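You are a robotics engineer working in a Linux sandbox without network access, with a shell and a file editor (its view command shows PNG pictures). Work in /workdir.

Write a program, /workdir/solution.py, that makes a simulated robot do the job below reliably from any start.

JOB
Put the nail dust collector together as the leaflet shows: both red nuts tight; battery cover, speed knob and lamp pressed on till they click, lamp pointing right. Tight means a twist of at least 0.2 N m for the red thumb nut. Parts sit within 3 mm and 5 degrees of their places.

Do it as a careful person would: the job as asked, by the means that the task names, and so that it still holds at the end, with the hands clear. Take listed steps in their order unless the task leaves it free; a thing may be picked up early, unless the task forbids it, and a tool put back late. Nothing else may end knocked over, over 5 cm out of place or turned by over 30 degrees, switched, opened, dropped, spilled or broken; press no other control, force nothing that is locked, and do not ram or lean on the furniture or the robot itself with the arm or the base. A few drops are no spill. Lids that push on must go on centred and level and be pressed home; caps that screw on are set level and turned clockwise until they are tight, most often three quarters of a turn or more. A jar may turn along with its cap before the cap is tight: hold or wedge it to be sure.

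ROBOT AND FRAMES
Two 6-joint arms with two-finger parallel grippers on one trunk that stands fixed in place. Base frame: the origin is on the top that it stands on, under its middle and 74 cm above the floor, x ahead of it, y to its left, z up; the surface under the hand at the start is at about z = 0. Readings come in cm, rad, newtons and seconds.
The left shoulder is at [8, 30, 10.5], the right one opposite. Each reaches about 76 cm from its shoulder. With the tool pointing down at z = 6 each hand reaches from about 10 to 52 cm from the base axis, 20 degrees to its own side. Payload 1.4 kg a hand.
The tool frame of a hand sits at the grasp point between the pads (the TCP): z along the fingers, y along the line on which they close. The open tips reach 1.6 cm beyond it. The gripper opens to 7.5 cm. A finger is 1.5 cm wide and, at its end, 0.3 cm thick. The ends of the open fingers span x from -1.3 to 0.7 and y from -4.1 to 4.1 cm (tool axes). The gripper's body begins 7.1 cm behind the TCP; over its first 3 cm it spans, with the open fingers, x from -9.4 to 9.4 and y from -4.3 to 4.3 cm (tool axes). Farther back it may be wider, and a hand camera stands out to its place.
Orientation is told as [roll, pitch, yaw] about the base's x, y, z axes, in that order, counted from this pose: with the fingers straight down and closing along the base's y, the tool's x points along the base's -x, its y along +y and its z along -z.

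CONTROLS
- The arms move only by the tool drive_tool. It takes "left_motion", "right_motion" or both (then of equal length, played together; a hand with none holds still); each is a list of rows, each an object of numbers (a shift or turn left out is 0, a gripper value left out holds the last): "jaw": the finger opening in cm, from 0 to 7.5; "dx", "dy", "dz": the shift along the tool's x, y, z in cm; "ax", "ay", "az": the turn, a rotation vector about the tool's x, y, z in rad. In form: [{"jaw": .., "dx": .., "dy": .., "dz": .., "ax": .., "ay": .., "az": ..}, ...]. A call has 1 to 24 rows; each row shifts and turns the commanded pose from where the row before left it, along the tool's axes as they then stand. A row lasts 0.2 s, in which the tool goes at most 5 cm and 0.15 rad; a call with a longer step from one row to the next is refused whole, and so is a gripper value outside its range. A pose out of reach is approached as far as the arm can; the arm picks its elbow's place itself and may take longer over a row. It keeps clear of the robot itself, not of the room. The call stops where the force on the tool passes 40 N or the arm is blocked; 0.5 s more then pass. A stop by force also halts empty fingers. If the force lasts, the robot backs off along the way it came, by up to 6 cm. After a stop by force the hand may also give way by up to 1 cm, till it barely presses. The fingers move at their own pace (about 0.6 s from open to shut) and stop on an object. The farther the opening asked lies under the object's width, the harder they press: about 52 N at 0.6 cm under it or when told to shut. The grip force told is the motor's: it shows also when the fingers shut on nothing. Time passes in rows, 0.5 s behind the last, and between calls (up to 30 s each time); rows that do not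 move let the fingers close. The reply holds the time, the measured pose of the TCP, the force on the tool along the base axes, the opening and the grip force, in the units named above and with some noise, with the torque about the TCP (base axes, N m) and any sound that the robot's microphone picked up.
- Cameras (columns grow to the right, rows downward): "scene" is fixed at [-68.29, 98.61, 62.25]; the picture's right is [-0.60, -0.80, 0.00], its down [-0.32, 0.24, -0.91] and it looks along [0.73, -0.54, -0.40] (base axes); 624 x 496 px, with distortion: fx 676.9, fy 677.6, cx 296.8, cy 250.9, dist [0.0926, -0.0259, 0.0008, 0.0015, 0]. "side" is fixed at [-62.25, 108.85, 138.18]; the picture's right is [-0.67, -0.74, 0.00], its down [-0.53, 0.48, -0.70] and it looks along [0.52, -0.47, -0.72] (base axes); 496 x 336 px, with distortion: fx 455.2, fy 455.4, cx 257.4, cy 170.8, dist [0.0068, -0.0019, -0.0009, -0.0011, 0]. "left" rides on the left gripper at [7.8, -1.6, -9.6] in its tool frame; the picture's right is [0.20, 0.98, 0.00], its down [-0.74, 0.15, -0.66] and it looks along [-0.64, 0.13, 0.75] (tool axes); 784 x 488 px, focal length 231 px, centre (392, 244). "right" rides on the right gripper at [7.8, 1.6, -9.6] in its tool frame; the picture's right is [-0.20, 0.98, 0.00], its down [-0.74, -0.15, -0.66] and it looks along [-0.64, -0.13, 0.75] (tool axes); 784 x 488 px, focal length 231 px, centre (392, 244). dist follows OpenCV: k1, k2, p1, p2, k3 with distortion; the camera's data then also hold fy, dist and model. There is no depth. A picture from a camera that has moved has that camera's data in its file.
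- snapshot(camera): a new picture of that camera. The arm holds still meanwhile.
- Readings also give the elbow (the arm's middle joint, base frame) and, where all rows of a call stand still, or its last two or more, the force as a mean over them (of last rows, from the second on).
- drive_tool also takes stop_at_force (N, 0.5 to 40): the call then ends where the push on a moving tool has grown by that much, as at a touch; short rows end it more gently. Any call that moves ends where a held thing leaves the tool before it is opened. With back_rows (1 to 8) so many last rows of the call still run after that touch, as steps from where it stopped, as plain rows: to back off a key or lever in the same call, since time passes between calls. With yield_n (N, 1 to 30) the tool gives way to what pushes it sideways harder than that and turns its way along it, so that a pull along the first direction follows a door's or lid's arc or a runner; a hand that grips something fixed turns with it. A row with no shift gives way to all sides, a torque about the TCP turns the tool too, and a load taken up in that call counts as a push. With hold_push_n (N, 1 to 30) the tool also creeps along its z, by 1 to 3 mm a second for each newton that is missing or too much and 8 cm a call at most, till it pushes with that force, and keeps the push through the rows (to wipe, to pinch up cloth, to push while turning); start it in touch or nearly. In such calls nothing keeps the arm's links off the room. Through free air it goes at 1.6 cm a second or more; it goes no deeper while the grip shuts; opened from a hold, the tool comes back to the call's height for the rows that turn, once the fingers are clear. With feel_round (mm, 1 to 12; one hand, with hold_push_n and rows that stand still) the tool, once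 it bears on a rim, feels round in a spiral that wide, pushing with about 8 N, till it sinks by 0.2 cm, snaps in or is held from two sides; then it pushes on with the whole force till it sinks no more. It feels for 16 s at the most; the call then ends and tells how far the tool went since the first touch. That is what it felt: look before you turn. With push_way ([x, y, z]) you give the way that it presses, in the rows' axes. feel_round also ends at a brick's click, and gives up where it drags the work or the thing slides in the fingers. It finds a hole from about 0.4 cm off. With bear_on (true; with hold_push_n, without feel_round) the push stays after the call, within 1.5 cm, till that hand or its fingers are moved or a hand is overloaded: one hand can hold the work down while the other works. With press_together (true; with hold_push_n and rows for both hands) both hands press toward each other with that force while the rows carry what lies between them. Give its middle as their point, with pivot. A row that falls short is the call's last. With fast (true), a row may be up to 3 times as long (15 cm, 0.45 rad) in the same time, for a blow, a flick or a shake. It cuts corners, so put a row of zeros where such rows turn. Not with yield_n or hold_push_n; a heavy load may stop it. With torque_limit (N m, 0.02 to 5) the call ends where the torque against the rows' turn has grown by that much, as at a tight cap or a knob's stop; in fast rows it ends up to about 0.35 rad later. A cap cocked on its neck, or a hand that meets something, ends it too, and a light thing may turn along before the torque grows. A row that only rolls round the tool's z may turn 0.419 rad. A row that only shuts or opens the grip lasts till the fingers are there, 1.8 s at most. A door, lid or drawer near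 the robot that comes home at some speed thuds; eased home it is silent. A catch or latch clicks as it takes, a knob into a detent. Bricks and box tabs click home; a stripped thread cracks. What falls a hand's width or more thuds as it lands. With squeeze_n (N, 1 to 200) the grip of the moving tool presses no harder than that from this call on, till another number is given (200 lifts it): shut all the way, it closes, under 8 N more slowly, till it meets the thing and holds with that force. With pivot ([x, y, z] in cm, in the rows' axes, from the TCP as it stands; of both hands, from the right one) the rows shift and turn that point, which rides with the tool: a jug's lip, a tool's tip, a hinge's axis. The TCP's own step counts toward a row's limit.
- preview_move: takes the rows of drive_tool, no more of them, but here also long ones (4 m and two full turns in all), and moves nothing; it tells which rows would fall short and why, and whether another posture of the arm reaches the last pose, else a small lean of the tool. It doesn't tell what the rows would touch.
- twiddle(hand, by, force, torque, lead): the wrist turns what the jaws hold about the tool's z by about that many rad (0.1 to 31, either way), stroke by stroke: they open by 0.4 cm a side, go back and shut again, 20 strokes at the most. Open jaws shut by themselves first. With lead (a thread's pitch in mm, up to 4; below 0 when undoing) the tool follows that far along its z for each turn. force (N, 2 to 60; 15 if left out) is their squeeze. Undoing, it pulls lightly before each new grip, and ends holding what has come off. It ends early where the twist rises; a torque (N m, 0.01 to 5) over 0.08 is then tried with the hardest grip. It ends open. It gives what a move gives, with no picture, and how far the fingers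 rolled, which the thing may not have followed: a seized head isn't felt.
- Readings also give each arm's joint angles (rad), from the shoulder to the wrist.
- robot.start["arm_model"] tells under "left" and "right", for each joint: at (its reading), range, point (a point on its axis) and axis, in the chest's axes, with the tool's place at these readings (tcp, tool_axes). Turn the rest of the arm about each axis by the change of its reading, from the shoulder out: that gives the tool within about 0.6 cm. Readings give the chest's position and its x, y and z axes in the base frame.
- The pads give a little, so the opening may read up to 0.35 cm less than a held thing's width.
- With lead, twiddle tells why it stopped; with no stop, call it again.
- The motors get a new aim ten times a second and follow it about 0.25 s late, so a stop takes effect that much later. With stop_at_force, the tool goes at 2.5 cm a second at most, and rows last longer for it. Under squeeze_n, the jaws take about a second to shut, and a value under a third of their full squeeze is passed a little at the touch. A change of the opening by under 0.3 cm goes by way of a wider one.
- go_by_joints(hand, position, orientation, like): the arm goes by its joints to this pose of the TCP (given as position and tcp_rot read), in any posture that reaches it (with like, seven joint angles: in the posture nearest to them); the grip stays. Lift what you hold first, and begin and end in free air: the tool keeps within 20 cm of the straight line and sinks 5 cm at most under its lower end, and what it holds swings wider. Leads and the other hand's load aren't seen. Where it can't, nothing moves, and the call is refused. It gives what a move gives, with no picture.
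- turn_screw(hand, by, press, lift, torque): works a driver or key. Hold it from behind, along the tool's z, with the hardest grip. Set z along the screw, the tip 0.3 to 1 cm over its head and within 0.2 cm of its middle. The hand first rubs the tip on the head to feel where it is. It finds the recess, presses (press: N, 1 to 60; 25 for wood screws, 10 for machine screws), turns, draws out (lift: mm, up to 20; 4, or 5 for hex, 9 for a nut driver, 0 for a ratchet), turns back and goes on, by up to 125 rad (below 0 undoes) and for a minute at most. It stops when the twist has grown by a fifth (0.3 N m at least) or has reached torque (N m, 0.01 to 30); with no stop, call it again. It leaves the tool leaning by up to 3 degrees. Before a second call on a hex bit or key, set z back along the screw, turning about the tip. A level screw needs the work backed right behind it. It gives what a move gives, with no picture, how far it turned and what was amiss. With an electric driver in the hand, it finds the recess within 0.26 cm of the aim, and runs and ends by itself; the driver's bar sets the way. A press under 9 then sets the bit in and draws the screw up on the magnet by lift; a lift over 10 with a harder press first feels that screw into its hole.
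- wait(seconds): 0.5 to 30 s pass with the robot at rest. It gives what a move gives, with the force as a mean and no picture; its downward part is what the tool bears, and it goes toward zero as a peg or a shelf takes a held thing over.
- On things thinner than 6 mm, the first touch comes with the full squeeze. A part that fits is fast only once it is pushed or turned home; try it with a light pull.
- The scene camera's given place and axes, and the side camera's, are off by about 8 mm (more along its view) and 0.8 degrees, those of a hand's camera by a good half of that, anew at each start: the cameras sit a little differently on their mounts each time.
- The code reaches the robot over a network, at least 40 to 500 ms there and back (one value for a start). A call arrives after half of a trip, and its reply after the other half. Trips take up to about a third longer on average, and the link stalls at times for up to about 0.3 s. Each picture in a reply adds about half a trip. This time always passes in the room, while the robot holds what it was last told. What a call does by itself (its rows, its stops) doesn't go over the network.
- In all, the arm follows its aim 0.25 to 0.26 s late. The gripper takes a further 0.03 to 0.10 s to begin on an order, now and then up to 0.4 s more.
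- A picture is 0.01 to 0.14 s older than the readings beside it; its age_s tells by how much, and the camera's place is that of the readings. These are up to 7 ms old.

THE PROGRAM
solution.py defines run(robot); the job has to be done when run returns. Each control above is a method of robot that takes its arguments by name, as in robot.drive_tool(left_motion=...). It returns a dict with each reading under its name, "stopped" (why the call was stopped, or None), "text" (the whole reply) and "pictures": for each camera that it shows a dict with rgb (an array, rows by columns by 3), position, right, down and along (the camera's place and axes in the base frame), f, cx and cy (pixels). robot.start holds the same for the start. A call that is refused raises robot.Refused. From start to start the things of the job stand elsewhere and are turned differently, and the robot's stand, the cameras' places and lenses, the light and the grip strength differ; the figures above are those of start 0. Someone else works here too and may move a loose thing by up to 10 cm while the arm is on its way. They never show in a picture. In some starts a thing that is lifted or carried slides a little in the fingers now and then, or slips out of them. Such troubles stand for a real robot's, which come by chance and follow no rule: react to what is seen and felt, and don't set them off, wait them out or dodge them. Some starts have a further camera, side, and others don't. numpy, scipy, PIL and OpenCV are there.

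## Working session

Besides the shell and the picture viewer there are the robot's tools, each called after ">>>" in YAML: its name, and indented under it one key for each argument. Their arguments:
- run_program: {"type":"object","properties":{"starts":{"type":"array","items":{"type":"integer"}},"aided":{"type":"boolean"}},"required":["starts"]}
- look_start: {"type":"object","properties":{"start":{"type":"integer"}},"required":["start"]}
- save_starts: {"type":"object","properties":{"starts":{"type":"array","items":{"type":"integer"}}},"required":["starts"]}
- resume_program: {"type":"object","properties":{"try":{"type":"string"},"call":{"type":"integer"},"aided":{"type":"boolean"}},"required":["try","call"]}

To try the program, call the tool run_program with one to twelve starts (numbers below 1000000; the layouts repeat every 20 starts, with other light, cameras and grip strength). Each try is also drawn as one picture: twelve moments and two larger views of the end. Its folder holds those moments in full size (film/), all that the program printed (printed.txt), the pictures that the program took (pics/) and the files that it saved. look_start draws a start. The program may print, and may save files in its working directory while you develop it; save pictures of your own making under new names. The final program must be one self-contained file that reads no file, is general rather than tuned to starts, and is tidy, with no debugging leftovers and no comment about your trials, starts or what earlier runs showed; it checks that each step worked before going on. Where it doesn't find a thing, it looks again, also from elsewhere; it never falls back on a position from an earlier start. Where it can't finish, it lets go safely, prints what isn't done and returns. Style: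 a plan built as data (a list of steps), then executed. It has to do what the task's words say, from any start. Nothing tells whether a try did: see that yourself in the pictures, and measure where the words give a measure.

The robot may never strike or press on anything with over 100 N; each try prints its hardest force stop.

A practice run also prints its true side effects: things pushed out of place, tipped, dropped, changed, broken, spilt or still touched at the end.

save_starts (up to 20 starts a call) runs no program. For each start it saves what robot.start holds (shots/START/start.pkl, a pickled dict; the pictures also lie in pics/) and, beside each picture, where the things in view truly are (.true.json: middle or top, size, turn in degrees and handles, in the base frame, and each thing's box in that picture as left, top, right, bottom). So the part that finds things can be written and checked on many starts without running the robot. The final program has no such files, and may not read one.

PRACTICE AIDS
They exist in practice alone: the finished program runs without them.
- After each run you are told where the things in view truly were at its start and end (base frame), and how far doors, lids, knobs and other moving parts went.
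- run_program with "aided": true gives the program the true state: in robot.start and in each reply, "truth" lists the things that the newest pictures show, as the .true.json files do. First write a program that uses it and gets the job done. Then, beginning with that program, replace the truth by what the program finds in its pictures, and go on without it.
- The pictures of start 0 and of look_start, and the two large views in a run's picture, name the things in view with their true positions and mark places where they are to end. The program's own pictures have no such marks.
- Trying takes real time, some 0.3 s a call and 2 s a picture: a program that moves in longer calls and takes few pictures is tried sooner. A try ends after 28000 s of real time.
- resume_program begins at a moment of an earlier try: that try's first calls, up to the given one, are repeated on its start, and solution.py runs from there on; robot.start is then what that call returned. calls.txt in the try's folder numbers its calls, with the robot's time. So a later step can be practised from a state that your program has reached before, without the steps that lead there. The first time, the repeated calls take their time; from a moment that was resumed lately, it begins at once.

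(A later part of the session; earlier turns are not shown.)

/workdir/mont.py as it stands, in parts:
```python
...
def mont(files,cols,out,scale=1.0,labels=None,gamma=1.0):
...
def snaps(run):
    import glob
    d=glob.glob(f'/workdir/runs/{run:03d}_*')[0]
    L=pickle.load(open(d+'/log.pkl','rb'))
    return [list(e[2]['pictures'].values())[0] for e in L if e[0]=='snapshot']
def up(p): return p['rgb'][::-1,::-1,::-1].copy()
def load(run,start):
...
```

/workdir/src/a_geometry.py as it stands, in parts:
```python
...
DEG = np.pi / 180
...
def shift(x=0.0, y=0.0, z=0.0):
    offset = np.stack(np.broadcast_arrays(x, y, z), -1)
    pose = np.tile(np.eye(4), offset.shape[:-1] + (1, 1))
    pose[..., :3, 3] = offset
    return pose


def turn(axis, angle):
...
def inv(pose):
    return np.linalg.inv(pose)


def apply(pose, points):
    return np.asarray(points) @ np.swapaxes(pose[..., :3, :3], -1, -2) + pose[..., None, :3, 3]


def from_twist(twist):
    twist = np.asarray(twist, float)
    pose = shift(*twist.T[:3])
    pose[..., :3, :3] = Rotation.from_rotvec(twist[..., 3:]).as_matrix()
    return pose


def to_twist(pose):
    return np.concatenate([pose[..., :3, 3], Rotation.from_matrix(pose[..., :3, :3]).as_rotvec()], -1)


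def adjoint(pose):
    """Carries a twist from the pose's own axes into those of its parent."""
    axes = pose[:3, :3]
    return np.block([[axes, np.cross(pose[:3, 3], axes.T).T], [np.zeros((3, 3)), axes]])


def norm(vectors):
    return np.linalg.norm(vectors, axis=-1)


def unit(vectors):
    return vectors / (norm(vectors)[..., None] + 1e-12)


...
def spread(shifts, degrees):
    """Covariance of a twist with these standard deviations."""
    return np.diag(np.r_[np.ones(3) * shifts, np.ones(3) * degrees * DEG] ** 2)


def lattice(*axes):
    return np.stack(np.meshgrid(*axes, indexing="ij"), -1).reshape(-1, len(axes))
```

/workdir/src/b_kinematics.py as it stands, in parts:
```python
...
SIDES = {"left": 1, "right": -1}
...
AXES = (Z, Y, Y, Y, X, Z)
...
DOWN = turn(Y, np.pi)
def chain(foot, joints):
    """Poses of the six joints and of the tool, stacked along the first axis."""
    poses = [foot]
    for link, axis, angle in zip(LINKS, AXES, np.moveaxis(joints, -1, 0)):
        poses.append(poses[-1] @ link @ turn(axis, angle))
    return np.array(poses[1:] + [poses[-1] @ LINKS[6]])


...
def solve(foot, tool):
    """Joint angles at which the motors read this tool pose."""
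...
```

```bash
cd /workdir && cat > src/c_shapes.py <<'EOF'
# ---------------------------------------------------------------- shapes

def ring(half_x, half_y, radius, z, at=(0, 0)):
    """Outline of a level rectangle with rounded corners."""
    arc = np.linspace(0, np.pi / 2, 7) if radius else np.zeros(1)
    if radius >= max(half_x, half_y):
        arc = arc[:-1]
    return np.vstack([
        np.c_[at[0] + sx * (half_x - radius) + radius * np.cos(arc + k * np.pi / 2),
              at[1] + sy * (half_y - radius) + radius * np.sin(arc + k * np.pi / 2), np.full(len(arc), z)]
        for k, (sx, sy) in enumerate(((1, 1), (-1, 1), (-1, -1), (1, -1)))])


def box(half_x, half_y, bottom, top, radius=0.0, at=(0, 0)):
    return np.array([ring(half_x, half_y, radius, z, at) for z in (bottom, top)])


def cushion(half_x, half_y, bottom, top, radius, bevel, at=(0, 0)):
    """A box whose upper edges are rounded off."""
    profile = [(0, bottom)] + [(bevel * (1 - np.cos(a)), top - bevel * (1 - np.sin(a)))
                               for a in np.linspace(0, np.pi / 2, 4)]
    return np.array([ring(half_x - i, half_y - i, max(radius - i, 0.05), z, at) for i, z in profile])


def lathe(*profile, at=(0, 0)):
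    return np.array([ring(radius, radius, radius, z, at) for radius, z in profile])


class Shape:
    """Edges to look for, coloured spots, and convex solids that hide things and must not be hit."""

    def __init__(self, step=0.3):
        self.step = step
        self.edges = np.zeros((0, 14))
        self.hulls, self.corners, self.spots = [], [], []
        self.blocks = np.zeros((0, 7))

    points = property(lambda self: self.edges[:, 0:3])
    tangents = property(lambda self: self.edges[:, 3:6])
    sharp = property(lambda self: self.edges[:, 12] > 0)
    weights = property(lambda self: self.edges[:, 13])

    def line(self, start, end, weight=1.0, faces=None):
        """Adds an edge between two faces, given by their normals."""
        start, way = np.array(start, float), np.subtract(end, start)
        count = max(1, int(norm(way) / self.step + 0.5))
        faces = np.array([[0, 0, 1], [0, 0, -1]] if faces is None else faces)
        rest = np.r_[unit(way), faces.ravel(), faces[0] @ faces[1] < 0.75, weight * norm(way) / count]
        points = start + np.outer((np.arange(count) + 0.5) / count, way)
        if weight:
            self.edges = np.vstack([self.edges, np.c_[points, np.tile(rest, (count, 1))]])
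        return self

    def loop(self, points, weight=1.0):
        for start, end in zip(points, np.roll(points, -1, 0)):
            self.line(start, end, weight)
        return self

    def solid(self, points):
        points = np.reshape(points, (-1, 3))
        planes = ConvexHull(points).equations
        self.hulls.append(planes[np.unique(planes.round(3), axis=0, return_index=True)[1]])
        self.corners.append(points)
        middle, half = (points.max(0) + points.min(0)) / 2, np.ptp(points, axis=0) / 2
        cut_off = half[:2].sum() - abs(points - middle)[:, :2].sum(1).max()
        self.blocks = np.vstack([self.blocks, np.r_[middle, half, min(cut_off / (2 - 2 ** 0.5), *half[:2])]])
        return self

    def body(self, rings, weight=1.0, foot=0.5, solid=True):
        """Adds a stack of rings with all its edges; the lowest ring counts `foot` times as much."""
        beside = np.roll(rings, -1, 1)
        up = unit(np.cross(rings[0], beside[0]).sum(0)) * np.ones_like(rings[0])
        faces = np.array([-up, *unit(np.cross(beside[1:] - rings[:-1], rings[1:] - beside[:-1])), up])
        for k, m in np.ndindex(rings.shape[:2]):
            self.line(rings[k, m], beside[k, m], weight * (1 if k else foot), faces[[k, k + 1], m])
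            if k:
                self.line(rings[k - 1, m], rings[k, m], weight, faces[k, [m - 1, m]])
        return self.solid(rings) if solid else self

    def paint(self, colour, xs, ys, z):
        self.spots += [(colour, point) for point in lattice(xs, ys, [z])]
        return self

    def hides(self, eye, points, margin=-0.03):
        hidden = np.zeros(len(points), bool)
        rays = eye - points
        for planes, block in zip(self.hulls, self.blocks):
            near = np.flatnonzero(ray_gap(eye, points, block[None, :3])[:, 0] < norm(block[3:6]) + margin)
            outside = points[near] @ planes[:, :3].T + planes[:, 3] - margin
            rate = rays[near] @ planes[:, :3].T + 1e-12
            entry = np.where(rate < 0, -outside / rate, 0).max(1, initial=0)
            hidden[near] |= entry < np.where(rate > 0, -outside / rate, 1).min(1, initial=1)
        return hidden

    def facing(self, eye):
        """Indices of the creases and outlines that show from this place."""
        first, second = (((eye - self.points) * self.edges[:, i:i + 3]).sum(1) > 0 for i in (6, 9))
        index = np.flatnonzero(np.where(self.sharp, first | second, first ^ second))
        return index[~self.hides(eye, self.points[index])]


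def ray_gap(eye, points, centres):
    """How closely each line of sight passes each centre."""
    rays, offsets = points - eye, centres - eye
    along = unit(rays) @ offsets.T
    reached = np.clip(along, 0, norm(rays)[:, None])
    return np.sqrt(np.maximum((offsets ** 2).sum(1) - 2 * along * reached + reached ** 2, 0))


DECK = 8.6
WELL = (0, -2.48)
STUDS = ((-5.93, -2.48), (5.93, -2.48))
BAY = (-13.65, -2.48)
SHAFT = (13.65, -5.44)
REST_PINS = ((-6.92, 7.1), (6.92, 7.1))
LAMP_PIN = (-13.65, 5.55)
BRUSH_HOLE = (13.65, 4.95)
FLOOR, BOSS_TOP, STUD_TOP, LEDGE, REBATE = 0.88, 3.07, 4.55, 5.35, 8.28


def housing_shape():
    shape = Shape(0.5).body(box(16.6, 10.05, 0, DECK, 1.74), foot=0.1, solid=False)
    shape.loop(ring(10.72, 6.76, 0, DECK, WELL)).loop(ring(10.24, 6.35, 0, REBATE, WELL), 0.5)
    shape.loop(ring(1.88, 3.54, 0, DECK, BAY)).loop(ring(1.26, 1.26, 1.26, DECK, BRUSH_HOLE))
    for side in (-1, 1):
        shape.solid(box(3.17, 10.03, 0, REBATE, 1.7, (side * 13.42, 0)))
        shape.solid(box(2.93, 10.03, 0, DECK, 1.7, (side * 13.66, 0)))
        shape.solid(box(10.24, 0.29, 0, LEDGE, at=(0, WELL[1] + side * 6.06)))
    shape.solid(box(14, 2.87, 0, DECK, at=(0, 7.16))).solid(box(14, 0.39, 0, DECK, at=(0, -9.64)))
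    shape.solid(box(14, 3.07, 0, REBATE, at=(0, 6.95))).solid(box(14, 0.59, 0, REBATE, at=(0, -9.43)))
    pins = [(at, 0.39, DECK, DECK + 0.82) for at in REST_PINS] + [(at, 0.29, DECK, DECK + 1) for at in (SHAFT, LAMP_PIN)]
    pins += [(at, 0.7, FLOOR, BOSS_TOP) for at in STUDS] + [(at, 0.27, BOSS_TOP, STUD_TOP) for at in STUDS]
    for at, radius, bottom, top in pins:
        shape.body(lathe((radius, bottom), (radius, top), at=at), 0.3, foot=0)
    return shape.paint("white", (-13, 13), (-8, 2, 8), DECK).paint("white", (-4, 4), (7,), DECK)


def leaflet_shape():
    board = apply(shift(0, -9.4, 0.3) @ turn(X, 62 * DEG), box(21, 14.85, -0.2, 0, at=(0, 14.85)))
    return Shape(1.0).loop(board[1]).solid(board)


def fan_shape():
    shape = Shape().body(box(4.39, 4.39, 0, 2.45, 0.62)).loop(ring(4.13, 4.13, 4.13, 2.45), 0.3)
    shape.body(lathe((1.79, 2.45), (1.79, 3.95)), foot=0)
    for side in (-1, 1):
        shape.body(box(1.52, 1.19, 2.06, 2.45, at=(side * 5.53, 0)))
        shape.loop(ring(0.36, 0.36, 0.36, 2.45, (side * 5.93, 0)), 0.5)
    return shape.paint("black", (-3.6, 3.6), (-3.6, 3.6), 2.45).paint("black", (-5, 5), (0,), 2.45)


def filter_shape():
    shape = Shape(0.4).body(box(10.18, 6.2, 0, 1.2), foot=1).body(box(2.4, 0.54, 1.2, 2.5), foot=0)
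    for side in (-1, 1):
        shape.loop(ring(9.63, 2.52, 0, 1.2, (0, side * 3.13)))
    return shape.paint("teal", (-9.9, -5, 5, 9.9), (-5.9, 0, 5.9), 1.2)


def grille_shape():
    shape = Shape(0.4).body(box(10.68, 6.71, 0, 0.28, 0.4)).body(box(1.98, 0.41, 0.28, 1.77), foot=0.2)
    return shape.paint("copper", (-10.2, -5, 5, 10.2), (-6.3, 0, 6.3), 0.28)


def battery_shape():
    return Shape().body(cushion(1.8, 3.48, 0, 2.3, 0.3, 0.2)).paint("blue", (-1.2, 1.2), (-2.8, 0, 2.8), 2.3)


def cover_shape():
    return Shape().body(box(2.22, 3.86, 0, 1.68, 0.32)).paint("pink", (-1.5, 1.5), (-3, 0, 3), 1.68)


def knob_shape():
    return Shape().body(lathe((1.3, 0), (1.3, 1.38), (1.11, 1.72))).paint("pink", (-0.5, 0.5), (-0.5, 0.5), 1.2)


def nut_shape():
    shape = Shape().body(lathe((1.26, 0.5), (1.26, 1.6)), foot=1).body(lathe((0.8, 0), (0.8, 0.6)), 0.5)
    return shape.loop(ring(0.32, 0.32, 0.32, 1.6), 0.5).paint("red", (-0.5, 0.5), (-0.5, 0.5), 1.2)


def rest_shape():
    shape = Shape(0.4).body(box(10.9, 2.23, 0, 1.15, 1.0), foot=0.7)
    shape.body(cushion(11.0, 2.36, 1.15, 3.4, 1.2, 0.8), foot=0)
    return shape.paint("mauve", (-9, -3, 3, 9), (-0.8, 0.8), 2.45)


def brush_shape():
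    shape = Shape().body(lathe((1.18, 0), (1.18, 3.42)))
    shape.body(lathe((1.18, 3.42), (1.57, 4.6), (1.81, 5.3), (1.77, 6), (1.21, 6.55), (0.2, 6.8)), foot=0)
    return shape.paint("purple", (-0.7, 0.7), (-0.7, 0.7), 5.6)


def lamp_shape():
    shape = Shape().body(lathe((1.72, 0), (1.72, 0.42), (1.11, 2.09)), foot=0.8)
    shape.body(lathe((1.11, 2.0), (1.11, 2.9)), foot=0).body(lathe((0.28, 2.9), (0.28, 8)), 0.4, foot=0)
    shape.body(cushion(1.74, 0.92, 9.0, 9.8, 0.35, 0.25, (3.36, 0)), foot=1)
    shape.solid([[x, y, z] for x, z in ((-0.28, 8), (0.28, 8), (0.3, 9.3), (1.6, 9.7), (1.6, 9.1)) for y in (-0.28, 0.28)])
    return shape.paint("white", (-0.7, 0.7), (-0.7, 0.7), 1.2).paint("white", (2.4, 3.3, 4.2), (0,), 9.5)


EOF
cat > src/d_arm.py <<'EOF'
# ---------------------------------------------------------------- the arms

TIP = 1.6
MAX_JAW = 7.5
FINGER_TIP = [[0.46, 0, 1.6], [0.46, 0.26, 1.6], [-0.8, 0, 1.6], [-0.8, 0.26, 1.6]]
FINGER_WAIST = [[0.48, 0, -1.13], [0.48, 0.74, -1.13], [-2.8, 0, -1.13], [-2.8, 0.4, -1.13]]
FINGER_ROOT = [[0.5, 0, -4.8], [0.5, 2.3, -4.8], [-5.6, 0, -4.8], [-5.6, 1.8, -4.8]]
FINGER = (Shape().solid(FINGER_TIP + FINGER_WAIST).solid(FINGER_WAIST + FINGER_ROOT)
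          .solid(box(3.7, 1.25, -6.9, -4.8, at=(-3.15, 1.25))))
PALM = Shape().solid(box(3.9, 4.9, -10, -6.3, at=(-3.3, 0)))
# Balls (x, y, z, radius) that cover the links, by their place in the chain.
LINK_BALLS = {
    0: [(0, 0, -7, 4.2), (2, 0, 0, 4.8)],
    1: [(0, 0, z, 4.0) for z in (6, 11, 16, 21)] + [(0, 0, 26.4, 5.5)],
    2: [(-4, 0, 3, 4.8)] + [(-6, 0, z, 3.8) for z in (8, 12, 16, 20)] + [(-6, 0, 24.5, 4.4)],
    3: [(0, 0, 7.4, 4.2), (-6, 0, 7.4, 4.4)],
    5: [(0, 0, 4.5, 3.4)],
}
CAMERA_BALLS = [(8.4, 0, -10.3, 2.6), (4, 0, -10.5, 1.5)]
# Errors of an arm, as (expected value, deviation): joint zeros, shift and tilt of the foot,
# sag of the joints per N m, their play, and a small twist of the tool.
ARM_ERRORS = np.array(
    [(0, d * DEG) for d in (0.7, 1, 1.2, 2.5, 2.5, 3.5)]
    + [(0, 1.2), (0, 0.6), (0, 0.6), (0, 0.4 * DEG), (0, 0.4 * DEG), (0, 1e-5)]
    + [(m * DEG, d * DEG) for m, d in ((0, 1e-3), (0.04, 0.03), (0.01, 0.03), (0.39, 0.15), (0.95, 0.2), (0, 1e-3))]
    + [(-0.13 * DEG, 0.04 * DEG)] + [(-0.03 * DEG, 0.04 * DEG)] * 5
    + [(0, 0.06)] * 3 + [(0, 0.25 * DEG)] * 3)


def finger_outline(side, gap):
    """The edges of both fingers as a hand's own camera sees them."""
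    blade = [(0.48, 2.28, -4.81), (0.48, 0.74, -1.13), (0.46, 0.26, 1.6), (0.43, 0, 1.6), (-0.79, 0, 1.57),
             (-4.09, 0, -2.83)]
    strokes = [(-side, [(-1.01, 2.48, -6.11), (0.53, 2.5, -6.09)] + blade), (-side, [(0.53, 2.5, -6.09), (0.51, 0, -6.22)]),
               (side, [(0.3, 2.47, -6.18)] + blade), (side, [(0.56, -3.5, -6.32), (0.57, -1.4, -6.32)])]
    shape = Shape(0.22)
    for sign, stroke in strokes:
        for start, end in itertools.pairwise((np.array(stroke) + [0, gap / 2, 0]) * [1, sign, 1]):
            shape.line(start, end)
    return shape


def weight_torques(joints):
    """Torque of the arm's own weight on each joint, in N m."""
    poses = chain(np.eye(4), joints)
    at, along = poses[..., :3, 3], poses[6][..., :3, Z]
    masses = ((1, 1.4, (at[1] + at[2]) / 2), (2, 1.0, (at[2] + at[3]) / 2), (3, 0.47, (at[3] + at[4]) / 2),
              (4, 0.4, at[4] + 3 * along), (5, 0.6, at[4] + 8 * along))
    return np.stack([sum((np.cross(centre - at[j], [0, 0, -0.098 * kg]) * poses[j][..., :3, axis]).sum(-1)
                         for link, kg, centre in masses if link >= j) for j, axis in enumerate(AXES)], -1)


def camera_pose(picture):
    pose = shift(*picture["position"])
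    pose[:3, :3] = Rotation.from_matrix(np.transpose([picture[key] for key in ("right", "down", "along")])).as_matrix()
    return pose


class Arm:
    """Readings, commanded posture and calibration of one arm."""

    def __init__(self, hand, start):
        self.hand = hand
        self.foot = shift(6, 30 * SIDES[hand], 10.5)
        self.errors = ARM_ERRORS[:, 0].copy()
        self.play = np.zeros(6)
        self.joints = self.aim = self.passed = solve(self.foot, self.read_pose(start))
        self.told_mount = self.mount = inv(self.read_pose(start)) @ camera_pose(start["pictures"][hand])
        self.nudge, self.nudged_at = np.zeros(6), self.joints
        self.note(start)

    def read_pose(self, reply):
        roll, pitch, yaw = reply[self.hand + "_tcp_rot"]
        return shift(*reply[self.hand + "_position"]) @ turn(Z, yaw) @ turn(Y, pitch) @ turn(X, roll) @ DOWN

    def note(self, reply):
        self.joints = solve(self.foot, self.read_pose(reply))
        self.gap = reply[self.hand + "_finger_gap"]
        self.force = np.array(reply[self.hand + "_force"])
        self.torque = np.array(reply[self.hand + "_ft_torque"])
        self.pass_through(self.joints)

    def pass_through(self, joints):
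        """Keeps track of the side of its play on which each joint lies."""
        self.play = np.clip(self.play + (joints - self.passed) / (0.13 * DEG), -1, 1)
        self.passed = joints

    def motor_pose(self, joints):
        return chain(self.foot, joints)[-1]

    def model(self, joints, play, errors=None):
        """Where the tool truly is when the motors read these angles."""
        zero, foot, sag, slack, tool = np.split(self.errors if errors is None else errors, 5, -1)
        true = joints + zero + sag * weight_torques(joints) + slack * play
        return chain(self.foot @ from_twist(foot), true)[-1] @ from_twist(tool)

    def tool_at(self, joints):
        """The model, corrected near the posture of the last picture by what that picture showed."""
        nearness = np.exp(-(norm(joints - self.nudged_at) / 0.5) ** 2)
        return self.model(joints, self.play) @ from_twist(self.nudge * nearness[..., None])

    @property
    def pose(self):
        return self.tool_at(self.joints)

    def joints_for(self, tool):
        """Motor angles that truly put the tool at this pose; NaN where it is out of reach."""
        joints = solve(self.foot, tool)
        for _ in range(3):
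            known = np.where(np.isnan(joints), self.joints, joints)
            joints = solve(self.foot, tool @ inv(self.tool_at(known)) @ self.motor_pose(known))
        return joints

    def balls(self, joints, first=0):
        """Centres and radii of the balls that cover the links from the given one on."""
        poses = chain(self.foot, joints + self.errors[:6])
        links = [(k, np.array(balls)) for k, balls in LINK_BALLS.items() if k >= first]
        return (np.concatenate([apply(poses[k], balls[:, :3]) for k, balls in links], -2),
                np.concatenate([balls[:, 3] for _, balls in links]))

    def hand_solids(self):
        """(shape, pose in the tool's axes) of the palm and the fingers."""
        return [(PALM, np.eye(4))] + [(FINGER, np.diag([1, s, 1, 1]) @ shift(y=self.gap / 2)) for s in (1, -1)]


EOF
cat > src/e_vision.py <<'EOF'
# ---------------------------------------------------------------- pictures

def sample(image, pixels):
    return cv2.remap(image, pixels.astype(np.float32), None, cv2.INTER_LINEAR)


def edge_field(image, blur, faint):
    """Edge direction (as a doubled angle) at each pixel, fading out where the contrast is faint."""
    image = cv2.GaussianBlur(image, (0, 0), blur)
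    gx, gy = cv2.Sobel(image, -1, 1, 0, scale=blur / 8), cv2.Sobel(image, -1, 0, 1, scale=blur / 8)
    xx, yy, xy = (cv2.transform(a * b, np.ones((1, 3))) for a, b in ((gx, gx), (gy, gy), (gx, gy)))
    return np.dstack([xx - yy, 2 * xy]) / (xx + yy + faint ** 2)[..., None]


@dataclass
class Sighting:
    """What one picture says about the twist between a shape's expected and its true pose."""
    twist: np.ndarray
    info: np.ndarray
    pull: np.ndarray
    match: float
    length: float


class View:
    """One picture of a hand camera, with the state of the arms when it was taken."""

    def __init__(self, arm, picture, arms):
        self.arm, self.rgb, self.focal = arm, picture["rgb"], picture["f"]
        self.centre = np.array([picture["cx"], picture["cy"]]) - 0.5
        self.size = np.array(self.rgb.shape[1::-1])
        self.joints = solve(arm.foot, camera_pose(picture) @ inv(arm.told_mount))
        self.play, self.nudge = arm.play, np.zeros(6)
        self.own_hand = arm.hand_solids()
        self.other_hand = [(shape, other.pose @ pose) for other in arms if other is not arm
                           for shape, pose in other.hand_solids()]
        self.balls = [np.concatenate(part) for part in zip(*(each.balls(each.joints) for each in arms))]

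    @property
    def tool(self):
        return self.arm.model(self.joints, self.play) @ from_twist(self.nudge)

    @property
    def camera(self):
        return self.tool @ self.arm.mount

    def tones(self):
        """The picture on a scale on which equal contrasts give equal steps."""
        return cv2.LUT(self.rgb, np.log(np.arange(256, dtype=np.float32) + 60))

    def project(self, points):
        return points[..., :2] / np.maximum(points[..., 2:], 0.01) * self.focal + self.centre

    def rays(self, pixels):
        return unit(np.c_[(pixels - self.centre) / self.focal, np.ones(len(pixels))])

    def hides(self, points, bodies=()):
        """Which points (in the camera's axes) lie outside the picture, or behind the robot or the bodies."""
        tool = self.tool
        camera = tool @ self.arm.mount
        hidden = (abs(self.project(points) - self.centre) > self.size / 2 - 5).any(1)
        centres, radii = self.balls
        hidden |= (ray_gap(np.zeros(3), points, apply(inv(camera), centres)) < radii).any(1)
        for shape, pose in [(s, tool @ p) for s, p in self.own_hand] + self.other_hand + list(bodies):
            into = inv(pose) @ camera
            hidden |= shape.hides(into[:3, 3], apply(into, points), 0.1)
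        return hidden

    def trace(self, shape, index, pose):
        """Pixels, unit normals and weights of edge samples, and how a twist moves them along the normals."""
        points, tangents = apply(pose, shape.points[index]), shape.tangents[index] @ pose[:3, :3].T
        depth = points[:, 2:]
        along = (tangents[:, :2] * depth - points[:, :2] * tangents[:, 2:]) * self.focal / depth ** 2
        normals = unit(along)[:, ::-1] * [-1, 1]
        slope = np.c_[normals, -(normals * points[:, :2]).sum(1) / depth[:, 0]] * self.focal / depth @ pose[:3, :3]
        return (self.project(points), normals, shape.weights[index] * norm(along),
                np.c_[slope, np.cross(shape.points[index], slope)])

    def sight(self, shape, pose, doubt, hides=None):
        """Fits the shape's edges near this pose, whose twist has the covariance `doubt`."""
        def showing(at):
            index = shape.facing(inv(at)[:3, 3])
            return index if hides is None else index[~hides(apply(at, shape.points[index]))]

        index = showing(pose)
        if len(index) < 12:
            return None
        tones = self.tones()
        twist = self.hunt(tones, shape, index, pose, doubt)
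        index = showing(pose @ from_twist(twist))
        if len(index) < 12:
            return None
        tones = cv2.GaussianBlur(tones, (0, 0), 0.7)
        for reach in (5, 4, 3, 2.5, 2.5, 2.5):
            pixels, normals, lengths, slopes = self.trace(shape, index, pose @ from_twist(twist))
            offsets, strengths = nearest_edges(tones, pixels, normals, reach)
            weights = 0.4 * lengths * strengths / (1 + (3 * offsets / reach) ** 2) ** 2
            info = slopes.T @ (slopes * weights[:, None])
            pull = slopes.T @ (weights * offsets) + info @ twist
            twist = np.linalg.solve(info + inv(2 * doubt), pull)
        return Sighting(twist, info, pull, np.average(strengths * (abs(offsets) < 1), weights=lengths), lengths.sum())

    def hunt(self, tones, shape, index, pose, doubt):
        """The twist, among many drawn from the doubt, under which most edges run as expected."""
        random = np.random.default_rng(0)
        index = random.permutation(index)[:160]
        pixels, normals, lengths, slopes = self.trace(shape, index, pose)
        blur = np.sqrt(np.average(((slopes @ doubt) * slopes).sum(1), weights=lengths))
        low = np.clip(pixels.min(0) - 6 * blur - 10, 0, self.size - 20).astype(int)
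        high = np.clip(pixels.max(0) + 6 * blur + 10, low + 20, self.size).astype(int)
        tones = tones[low[1]:high[1], low[0]:high[0]]
        doubled = np.c_[normals[:, 0] ** 2 - normals[:, 1] ** 2, 2 * normals.prod(1)].astype(np.float32)
        root = np.linalg.cholesky(doubt)
        best, width = np.zeros((1, 6)), 1.6
        while blur * width > 0.9:
            draws = np.vstack([best, best[random.integers(len(best), size=700)] + width * random.normal(size=(700, 6))])
            points = apply((pose @ from_twist(draws @ root.T)).astype(np.float32), shape.points[index].astype(np.float32))
            found = sample(edge_field(tones, np.clip(blur * width / 4, 0.9, 3.5), 0.015), self.project(points) - low)
            agreement = np.maximum(np.einsum("dpk,pk->dp", found, doubled), 0) ** 2
            score = agreement @ lengths / lengths.sum() - 0.002 * (draws ** 2).sum(1)
            best, width = draws[np.argsort(-score)[:15]], width / 2.2
        return root @ best[0]


def nearest_edges(tones, pixels, normals, reach):
    """Offset along each normal to the likeliest edge within reach, and how sure that edge is."""
    steps = np.arange(-reach - 1, reach + 1.01, 0.5)
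    across = pixels[:, None] + steps[:, None] * normals[:, None]
    along = normals[:, None, ::-1] * [1, -1]
    profile = sum(sample(tones, across + k * along) for k in (-1.3, 0, 1.3)) / 3
    contrast = norm(profile[:, 2:] - profile[:, :-2]) / 0.035
    before, here, after = contrast[:, :-2], contrast[:, 1:-1], contrast[:, 2:]
    offsets = steps[2:-2] + np.clip(0.25 * (before - after) / np.minimum(before - 2 * here + after, -1e-6), -0.5, 0.5)
    peaks = np.where((here > before) & (here >= after), here, 0)
    best = np.arange(len(pixels)), (peaks / (peaks + 2) * np.exp(-(steps[2:-2] / reach) ** 2)).argmax(1)
    return offsets[best], peaks[best] ** 2 / (peaks[best] ** 2 + 1)


def calibrate_mount(view):
    """Finds how the camera sits on its hand from where the fingers show."""
    arm = view.arm
    to_tool = adjoint(arm.told_mount)
    seen = view.sight(finger_outline(SIDES[arm.hand], arm.gap), inv(arm.told_mount),
                      to_tool @ spread(0.35, 0.22) @ to_tool.T)
    arm.mount = inv(from_twist(seen.twist)) @ arm.told_mount
    return seen


def shared_features(views):
    """For pairs of pictures: their numbers and the rays to the features that show in both."""
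    sift, matcher, found = cv2.SIFT_create(600, contrastThreshold=0.015), cv2.BFMatcher(), []
    for view in views:
        points, descriptors = sift.detectAndCompute(cv2.cvtColor(view.rgb, cv2.COLOR_RGB2GRAY), None)
        rays = view.rays(np.reshape([point.pt for point in points], (-1, 2)))
        free = ~view.hides(100 * rays)
        found.append((rays[free], descriptors[free] if free.any() else []))
    for (i, (rays_i, marks_i)), (j, (rays_j, marks_j)) in itertools.combinations(enumerate(found), 2):
        if min(len(marks_i), len(marks_j)) < 12:
            continue
        pairs = np.array([(a.queryIdx, a.trainIdx) for a, b in matcher.knnMatch(marks_i, marks_j, 2)
                          if a.distance < 0.7 * b.distance])
        if len(pairs) >= 12:
            yield i, j, rays_i[pairs[:, 0]], rays_j[pairs[:, 1]]


EOF
cat > src/f_scene.py <<'EOF'
# ---------------------------------------------------------------- what is known of the scene

NUDGE = spread(0.08, 0.2)


class Thing:
    """A rigid thing; its pose is kept relative to what carries it (the table, an arm or the housing)."""

    def __init__(self, name, shape):
        self.name, self.shape = name, shape
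        self.carrier = self.local = None

    @property
    def pose(self):
        return self.local if self.carrier is None else self.carrier.pose @ self.local


class Scene:
    """Joint estimate (a Kalman filter) of the arms' errors and the poses of all things."""

    def __init__(self, arms, things):
        self.arms, self.things = arms, things
        doubts = [np.diag(ARM_ERRORS[:, 1] ** 2)] * len(arms) + [np.eye(6)] * len(things)
        ends = np.cumsum([len(doubt) for doubt in doubts])
        self.slots = {owner: slice(end - len(doubt), end) for owner, doubt, end in zip(arms + things, doubts, ends)}
        self.doubt = block_diag(*doubts)

    def known(self, but=()):
        return [thing for thing in self.things if thing.local is not None and thing not in but]

    def put(self, thing, pose, doubt, carrier=None):
        """Starts the estimate of a thing afresh at this pose in the base frame."""
        thing.carrier, thing.local = carrier, pose if carrier is None else inv(carrier.pose) @ pose
        slot = self.slots[thing]
        self.doubt[slot] = self.doubt[:, slot] = 0
        self.unsettle(thing, doubt)

    def unsettle(self, owner, doubt):
        self.doubt[self.slots[owner], self.slots[owner]] += doubt

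    def tool_slopes(self, view):
        """How the tool's twist at a picture depends on the estimate."""
        arm, slopes = view.arm, np.zeros((6, len(self.doubt)))
        varied = arm.model(view.joints, view.play, arm.errors + 1e-6 * np.eye(len(arm.errors)))
        slopes[:, self.slots[arm]] = to_twist(inv(arm.model(view.joints, view.play)) @ varied).T / 1e-6
        return slopes

    def expect(self, view, thing):
        """A thing's pose before the camera, and how its twist depends on the estimate and on the view's nudge."""
        slopes = np.zeros((6, len(self.doubt)))
        slopes[:, self.slots[thing]] = np.eye(6)
        if thing.carrier is view.arm:
            return inv(view.arm.mount) @ thing.local, slopes, np.zeros((6, 6))
        if isinstance(thing.carrier, Thing):
            slopes[:, self.slots[thing.carrier]] = adjoint(inv(thing.local))
        from_tool = inv(view.tool) @ thing.pose
        by_nudge = -adjoint(inv(from_tool))
        return inv(view.arm.mount) @ from_tool, slopes + by_nudge @ self.tool_slopes(view), by_nudge

    def correct(self, change):
        for arm in self.arms:
            arm.errors = arm.errors + change[self.slots[arm]]
        for thing in self.known():
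            thing.local = thing.local @ from_twist(change[self.slots[thing]])

    def weigh(self, slopes, noise, info, pull):
        """Kalman step: the change of the estimate, its new doubt, and the weighted surprise."""
        shared = self.doubt @ slopes.T
        damping = inv(np.eye(len(info)) + info @ (slopes @ shared + noise))
        doubt = self.doubt - shared @ damping @ info @ shared.T
        return shared @ damping @ pull, (doubt + doubt.T) / 2, damping @ pull

    def calibrate(self, views):
        """Tunes the arms' errors till the rays to features that two pictures share meet."""
        pairs = list(shared_features(views))
        noise, total = block_diag(*[NUDGE] * len(views)), np.zeros(len(self.doubt))
        for tolerance in np.geomspace(0.08, 0.003, 12):
            cameras = [view.camera for view in views]
            to_base = [adjoint(view.tool) for view in views]
            info, pull = np.zeros_like(noise), np.zeros(len(noise))
            for i, j, first, second in pairs:
                a, b = first @ cameras[i][:3, :3].T, second @ cameras[j][:3, :3].T
                start, end = cameras[i][:3, 3], cameras[j][:3, 3]
                normal = np.cross(a, b)
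                by_a, by_b = np.cross(a, np.cross(b, end - start)), np.cross(b, np.cross(end - start, a))
                scale = np.sqrt(norm(by_a) ** 2 + norm(by_b) ** 2 + 1)
                miss = normal @ (end - start) / scale
                rows = np.c_[np.c_[-normal, by_a - np.cross(start, normal)] @ to_base[i],
                             np.c_[normal, by_b + np.cross(end, normal)] @ to_base[j]] / scale[:, None]
                weights = min(1, 30 / len(a)) / tolerance ** 2 / (1 + (miss / tolerance) ** 2) ** 2
                index = np.r_[6 * i:6 * i + 6, 6 * j:6 * j + 6]
                info[np.ix_(index, index)] += rows.T @ (rows * weights[:, None])
                pull[index] -= rows.T @ (weights * miss)
            slopes = np.vstack([self.tool_slopes(view) for view in views])
            pull += info @ (slopes @ total + np.concatenate([view.nudge for view in views]))
            change, doubt, surprise = self.weigh(slopes, noise, info, pull)
            self.correct(change - total)
            total = change
            for view, nudge in zip(views, (noise @ surprise).reshape(-1, 6)):
                view.nudge = nudge
        self.doubt = doubt

    def sight(self, view, thing):
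        pose, slopes, by_nudge = self.expect(view, thing)
        bodies = [(other.shape, other.pose) for other in self.known([thing])]
        return view.sight(thing.shape, pose, slopes @ self.doubt @ slopes.T + by_nudge @ NUDGE @ by_nudge.T,
                          lambda points: view.hides(points, bodies))

    def observe(self, view, things, least=0.5):
        """Updates the estimate from a picture; returns the sightings of the things that were recognised."""
        view.nudge = np.zeros(6)
        sightings = {thing: self.sight(view, thing) for thing in things}
        self.last = sightings
        seen = {thing: s for thing, s in sightings.items() if s and s.match > least}
        if seen:
            _, slopes, by_nudge = (np.vstack(part) for part in zip(*(self.expect(view, thing) for thing in seen)))
            noise = by_nudge @ NUDGE @ by_nudge.T + block_diag(*[spread(0.02, 0.1)] * len(seen))
            change, self.doubt, surprise = self.weigh(slopes, noise, block_diag(*[s.info for s in seen.values()]),
                                                      np.concatenate([s.pull for s in seen.values()]))
            self.correct(change)
            view.nudge = NUDGE @ by_nudge.T @ surprise
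        return seen


EOF
cat > dev.py <<'EOF'
import glob,pickle,time,sys,os,json
os.environ.setdefault('OPENBLAS_NUM_THREADS','1')
_src=''.join(open(f).read() for f in sorted(glob.glob('/workdir/src/*.py')))
open('/workdir/_all.py','w').write(_src)
from _all import *
import _all
from mont import mont
np.set_printoptions(precision=2,suppress=True,linewidth=190,floatmode='fixed',sign=' ')
def loadlog(run,start): return pickle.load(open(f'/workdir/runs/{run:03d}_start{start}/log.pkl','rb'))
KEY={'housing':'housing','unit':'fan','filter':'filter','grille':'grille','pack':'battery','brush':'brush','rest':'rest','nut':'nut','cover':'cover','knob':'knob','lamp':'lamp','leaflet':'leaflet'}
def truths(items):
    out={}
    for t in items:
        k=KEY.get(t['name'].split()[-1])
        if k: out[(k,tuple(t['centre']))]=shift(*t['centre'][:2],t['foot_top_z'][0])@turn(Z,t['yaw']*DEG)@shift(-1.65*(k=='lamp'))
    return [(k[0],v) for k,v in out.items()]
def draw(view,items,k=1,hide=True,gamma=.8):
    im=cv2.resize((255*(view.rgb[:,:,::-1]/255.)**gamma).astype(np.uint8),None,fx=k,fy=k,interpolation=cv2.INTER_CUBIC)
    for n,(sh,P) in enumerate(items):
        T=inv(view.camera)@P;i=sh.facing(inv(T)[:3,3]);p=apply(T,sh.points[i])
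        if hide and len(p): p=p[~view.hides(p,items[:n]+items[n+1:])]
        for u in view.project(p): cv2.circle(im,(int((u[0]+.5)*k),int((u[1]+.5)*k)),int(k>2),(0,255,0),-1)
    return im[::-1,::-1].copy()
EOF
cat > t1.py <<'EOF'
from dev import *
t=time.time();SH={k:getattr(_all,k+'_shape')() for k in KEY.values()};print('shapes',time.time()-t)
for st in map(int,sys.argv[1:]):
    S,L=loadlog(7 if st<10 else 8,st);arms=[Arm(h,S) for h in SIDES];views=[];tr=list(S['truth']);t=time.time()
    for n,k,o in L:
        if n=='snapshot': a=arms[k['camera']=='right'];views.append(View(a,o['pictures'][a.hand],arms));tr+=o['truth']
        else:
            for a in arms: a.note(o)
    ms=[]
    for a in arms:
        v=View(a,dict(S['pictures'][a.hand],rgb=np.median([v.rgb for v in views if v.arm is a],0).astype(np.uint8)),arms);s=calibrate_mount(v);ms.append((round(s.match,2),(a.mount-a.told_mount)[:3,3]))
    tr=truths(tr);things=[Thing(k,SH[k]) for k,_ in tr];sc=Scene(arms,things);t1=time.time()
    sc.calibrate(views);t2=time.time()
    print(st,ms,'t',round(t1-t,1),round(t2-t1,1))
    pickle.dump((sc,views,tr),open(f'/tmp/cal{st}.pkl','wb'))
    C0=[v.camera for v in views]
    for th,(k,P) in zip(things,tr): sc.put(th,P,spread([.5,.5,.01],[.01,.01,1]))
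    Q={k:[] for k in SH}
    for v in views:
        sc.observe(v,[t for t in things if t.name!='leaflet'])
        for th,s in sc.last.items():
            if s: Q[th.name].append(s.match)
    print('  t',round(time.time()-t2,1),{k:(len(q),float(np.round(np.median(q),2))) for k,q in Q.items() if q})
    D=np.array([to_twist(inv(c)@v.camera) for c,v in zip(C0,views)]);N=np.array([v.nudge for v in views])
    print('  cam change',abs(D).max(0)/[1,1,1,DEG,DEG,DEG],'nudge',N.std(0)/[1,1,1,DEG,DEG,DEG],'pos err',np.array([norm((th.pose-P)[:2,3]) for th,(k,P) in zip(things,tr)]))
    for a in arms: print('  ',a.errors[:6]/DEG,a.errors[6:9],a.errors[9:11]/DEG,a.errors[13:17]/DEG,a.errors[18:24]/DEG)
mont([draw(views[i],[(t.shape,t.pose) for t in things]) for i in (4,9,20,21)],2,'v/a.png')
EOF
python t1.py 1 2 3 9
```

```text
Traceback (most recent call last):
  File "/workdir/t1.py", line 2, in <module>
    t=time.time();SH={k:getattr(_all,k+'_shape')() for k in KEY.values()};print('shapes',time.time()-t)
                                ^^^^
NameError: name '_all' is not defined. Did you mean: 'all'?
```

View /workdir/v/a.png

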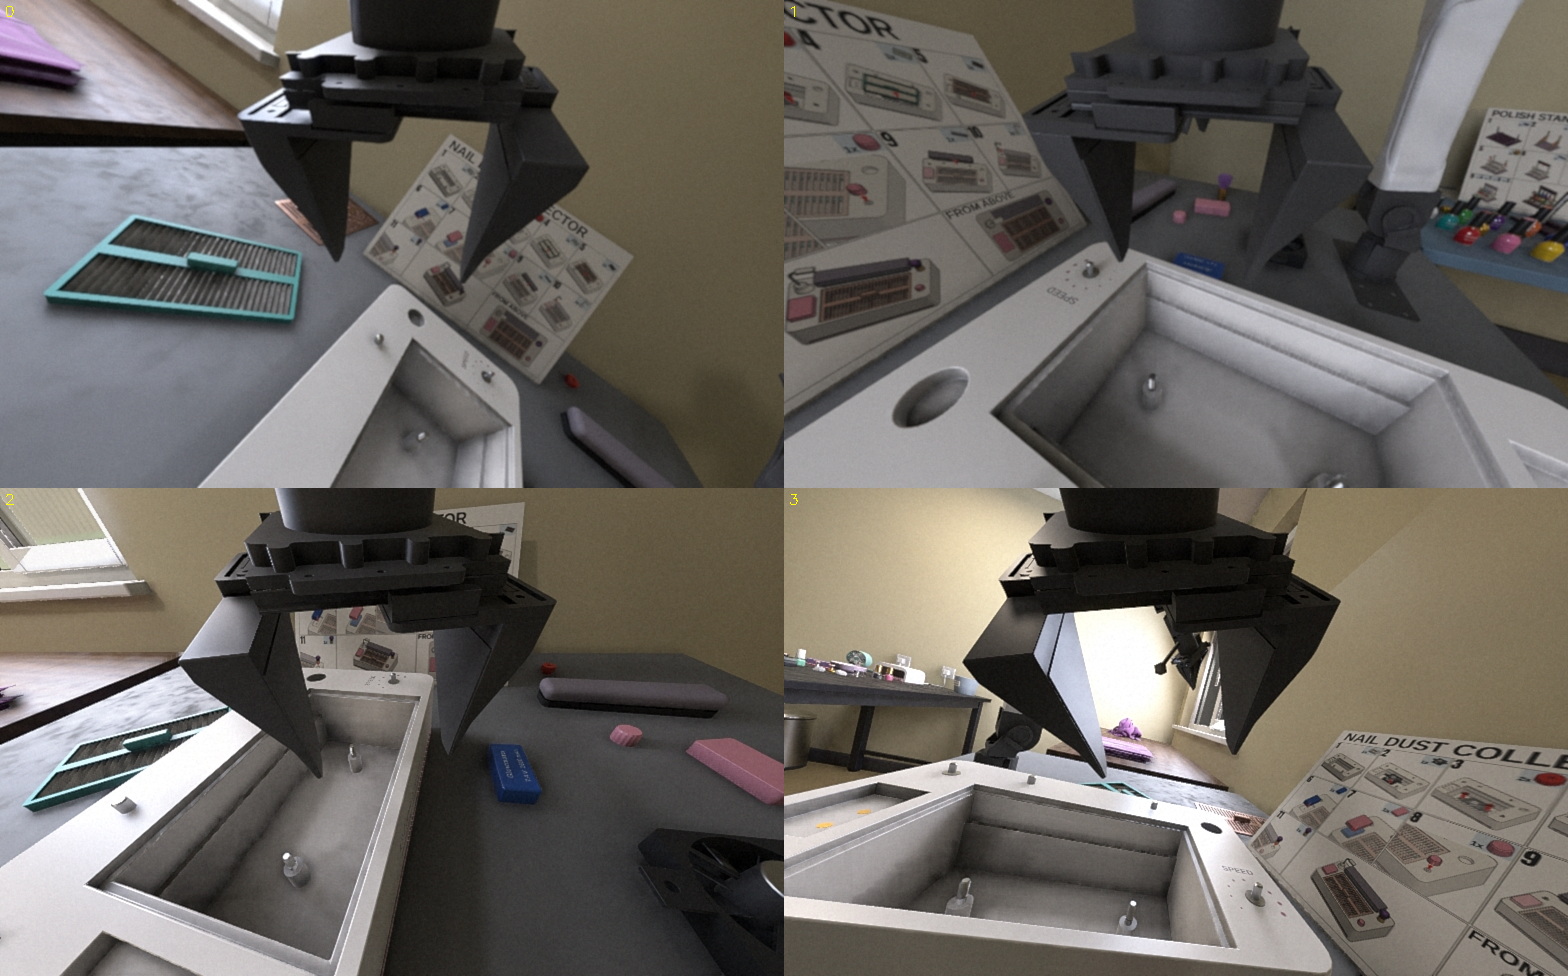

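```bash
cd /workdir && sed -i 's/^import _all$/import _all as A/' dev.py && sed -i 's/getattr(_all/getattr(A/' t1.py && python t1.py 1 2 3 9
```

```text
shapes 0.16136431694030762
1 [(np.float64(0.81), array([-0.35,  0.13,  0.39])), (np.float64(0.81), array([-0.46, -0.10,  0.68]))] t 0.5 3.6
  t 6.0 {'housing': (21, 0.86), 'fan': (15, 0.75), 'filter': (13, 0.92), 'grille': (11, 0.85), 'battery': (12, 0.87), 'brush': (13, 0.73), 'rest': (16, 0.93), 'nut': (18, 0.89), 'cover': (15, 0.92), 'knob': (13, 0.89), 'lamp': (12, 0.75)}
  cam change [ 0.42  0.32  0.46  1.08  0.62  0.64] nudge [ 0.05  0.04  0.03  0.08  0.09  0.07] pos err [ 0.14  0.07  0.40  0.39  0.09  0.11  0.23  0.16  0.16  0.16  0.08  0.16  0.00]
   [-0.17 -0.52 -0.18 -0.34  0.20 -1.29] [-0.09 -0.10 -0.41] [-0.05 -0.50] [ 0.04  0.01  0.32  1.04] [-0.15 -0.01 -0.01 -0.01 -0.03 -0.03]
   [-0.19  0.08  1.12  1.25 -0.55 -1.03] [ 0.86  0.05  0.13] [-0.20 -0.95] [ 0.05  0.01  0.34  0.97] [-0.15 -0.03 -0.02 -0.01 -0.03 -0.02]
2 [(np.float64(0.79), array([-0.66,  0.22,  0.01])), (np.float64(0.84), array([ 0.20, -0.22, -0.07]))] t 0.3 3.3
  t 5.0 {'housing': (20, 0.85), 'fan': (14, 0.74), 'filter': (16, 0.91), 'grille': (15, 0.85), 'battery': (6, 0.88), 'brush': (7, 0.71), 'rest': (8, 0.92), 'nut': (12, 0.89), 'cover': (9, 0.82), 'knob': (13, 0.85), 'lamp': (9, 0.79)}
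  cam change [ 1.06  1.62  1.48  1.56  1.50  1.45] nudge [ 0.08  0.06  0.09  0.14  0.17  0.11] pos err [ 0.18  0.05  0.33  0.31  0.06  0.17  0.18  0.14  0.08  0.04  0.07  0.07  0.00]
   [-0.52 -0.10  0.23  0.61 -0.40 -3.09] [ 0.14  0.06 -0.16] [-0.02 -0.80] [ 0.04  0.01  0.36  1.06] [-0.11 -0.03 -0.02 -0.02 -0.02 -0.02]
   [-0.85 -0.39  0.40 -0.89 -2.57 -0.94] [-0.39 -0.27 -0.20] [-0.39 -0.90] [ 0.05  0.01  0.34  1.13] [-0.13 -0.04 -0.02 -0.02 -0.00 -0.01]
3 [(np.float64(0.85), array([ 0.58, -0.12, -0.21])), (np.float64(0.8), array([ 0.64,  0.11, -0.19]))] t 0.4 3.9
  t 5.6 {'housing': (21, 0.88), 'fan': (14, 0.77), 'filter': (17, 0.91), 'grille': (13, 0.91), 'battery': (10, 0.79), 'brush': (10, 0.74), 'rest': (13, 0.94), 'nut': (24, 0.88), 'cover': (13, 0.9), 'knob': (11, 0.83), 'lamp': (9, 0.77)}
  cam change [ 0.53  0.48  0.49  1.13  1.08  0.95] nudge [ 0.05  0.05  0.03  0.09  0.09  0.09] pos err [ 0.18  0.13  0.33  0.44  0.15  0.13  0.20  0.06  0.13  0.10  0.05  0.23  0.00]
   [-0.04  0.33  0.72  4.98  0.67  0.71] [ 2.09  0.00 -0.49] [ 0.26 -1.18] [ 0.04  0.01  0.36  1.07] [-0.12 -0.02  0.00 -0.02 -0.04  0.01]
   [-0.28 -0.09 -0.39 -1.95 -0.55  0.13] [-1.00  0.12 -0.23] [-0.08 -0.65] [ 0.04  0.01  0.36  1.00] [-0.11 -0.02 -0.02 -0.02 -0.03 -0.03]
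9 [(np.float64(0.74), array([ 0.38,  0.25, -0.45])), (np.float64(0.81), array([-0.14, -0.37, -0.19]))] t 0.5 3.6
  t 5.5 {'housing': (21, 0.84), 'fan': (13, 0.8), 'filter': (16, 0.83), 'grille': (13, 0.85), 'battery': (15, 0.81), 'brush': (8, 0.71), 'rest': (14, 0.93), 'nut': (20, 0.84), 'cover': (13, 0.86), 'knob': (12, 0.82), 'lamp': (7, 0.74)}
  cam change [ 0.81  0.72  0.96  1.26  1.17  0.84] nudge [ 0.04  0.06  0.04  0.10  0.12  0.10] pos err [ 0.19  0.11  0.35  0.34  0.09  0.24  0.25  0.26  0.22  0.12  0.22  0.22  0.00]
   [-0.10 -0.71 -0.06  0.75 -0.51 -4.51] [ 0.30 -0.22 -0.37] [ 0.05 -0.25] [ 0.04  0.01  0.41  1.00] [-0.12 -0.02 -0.03 -0.01 -0.03 -0.02]
   [-0.06  0.04  1.11  3.70 -0.86  5.21] [ 1.78 -0.38 -0.35] [-0.30 -1.39] [ 0.06  0.01  0.34  1.01] [-0.14 -0.01 -0.04 -0.01 -0.03 -0.01]
```

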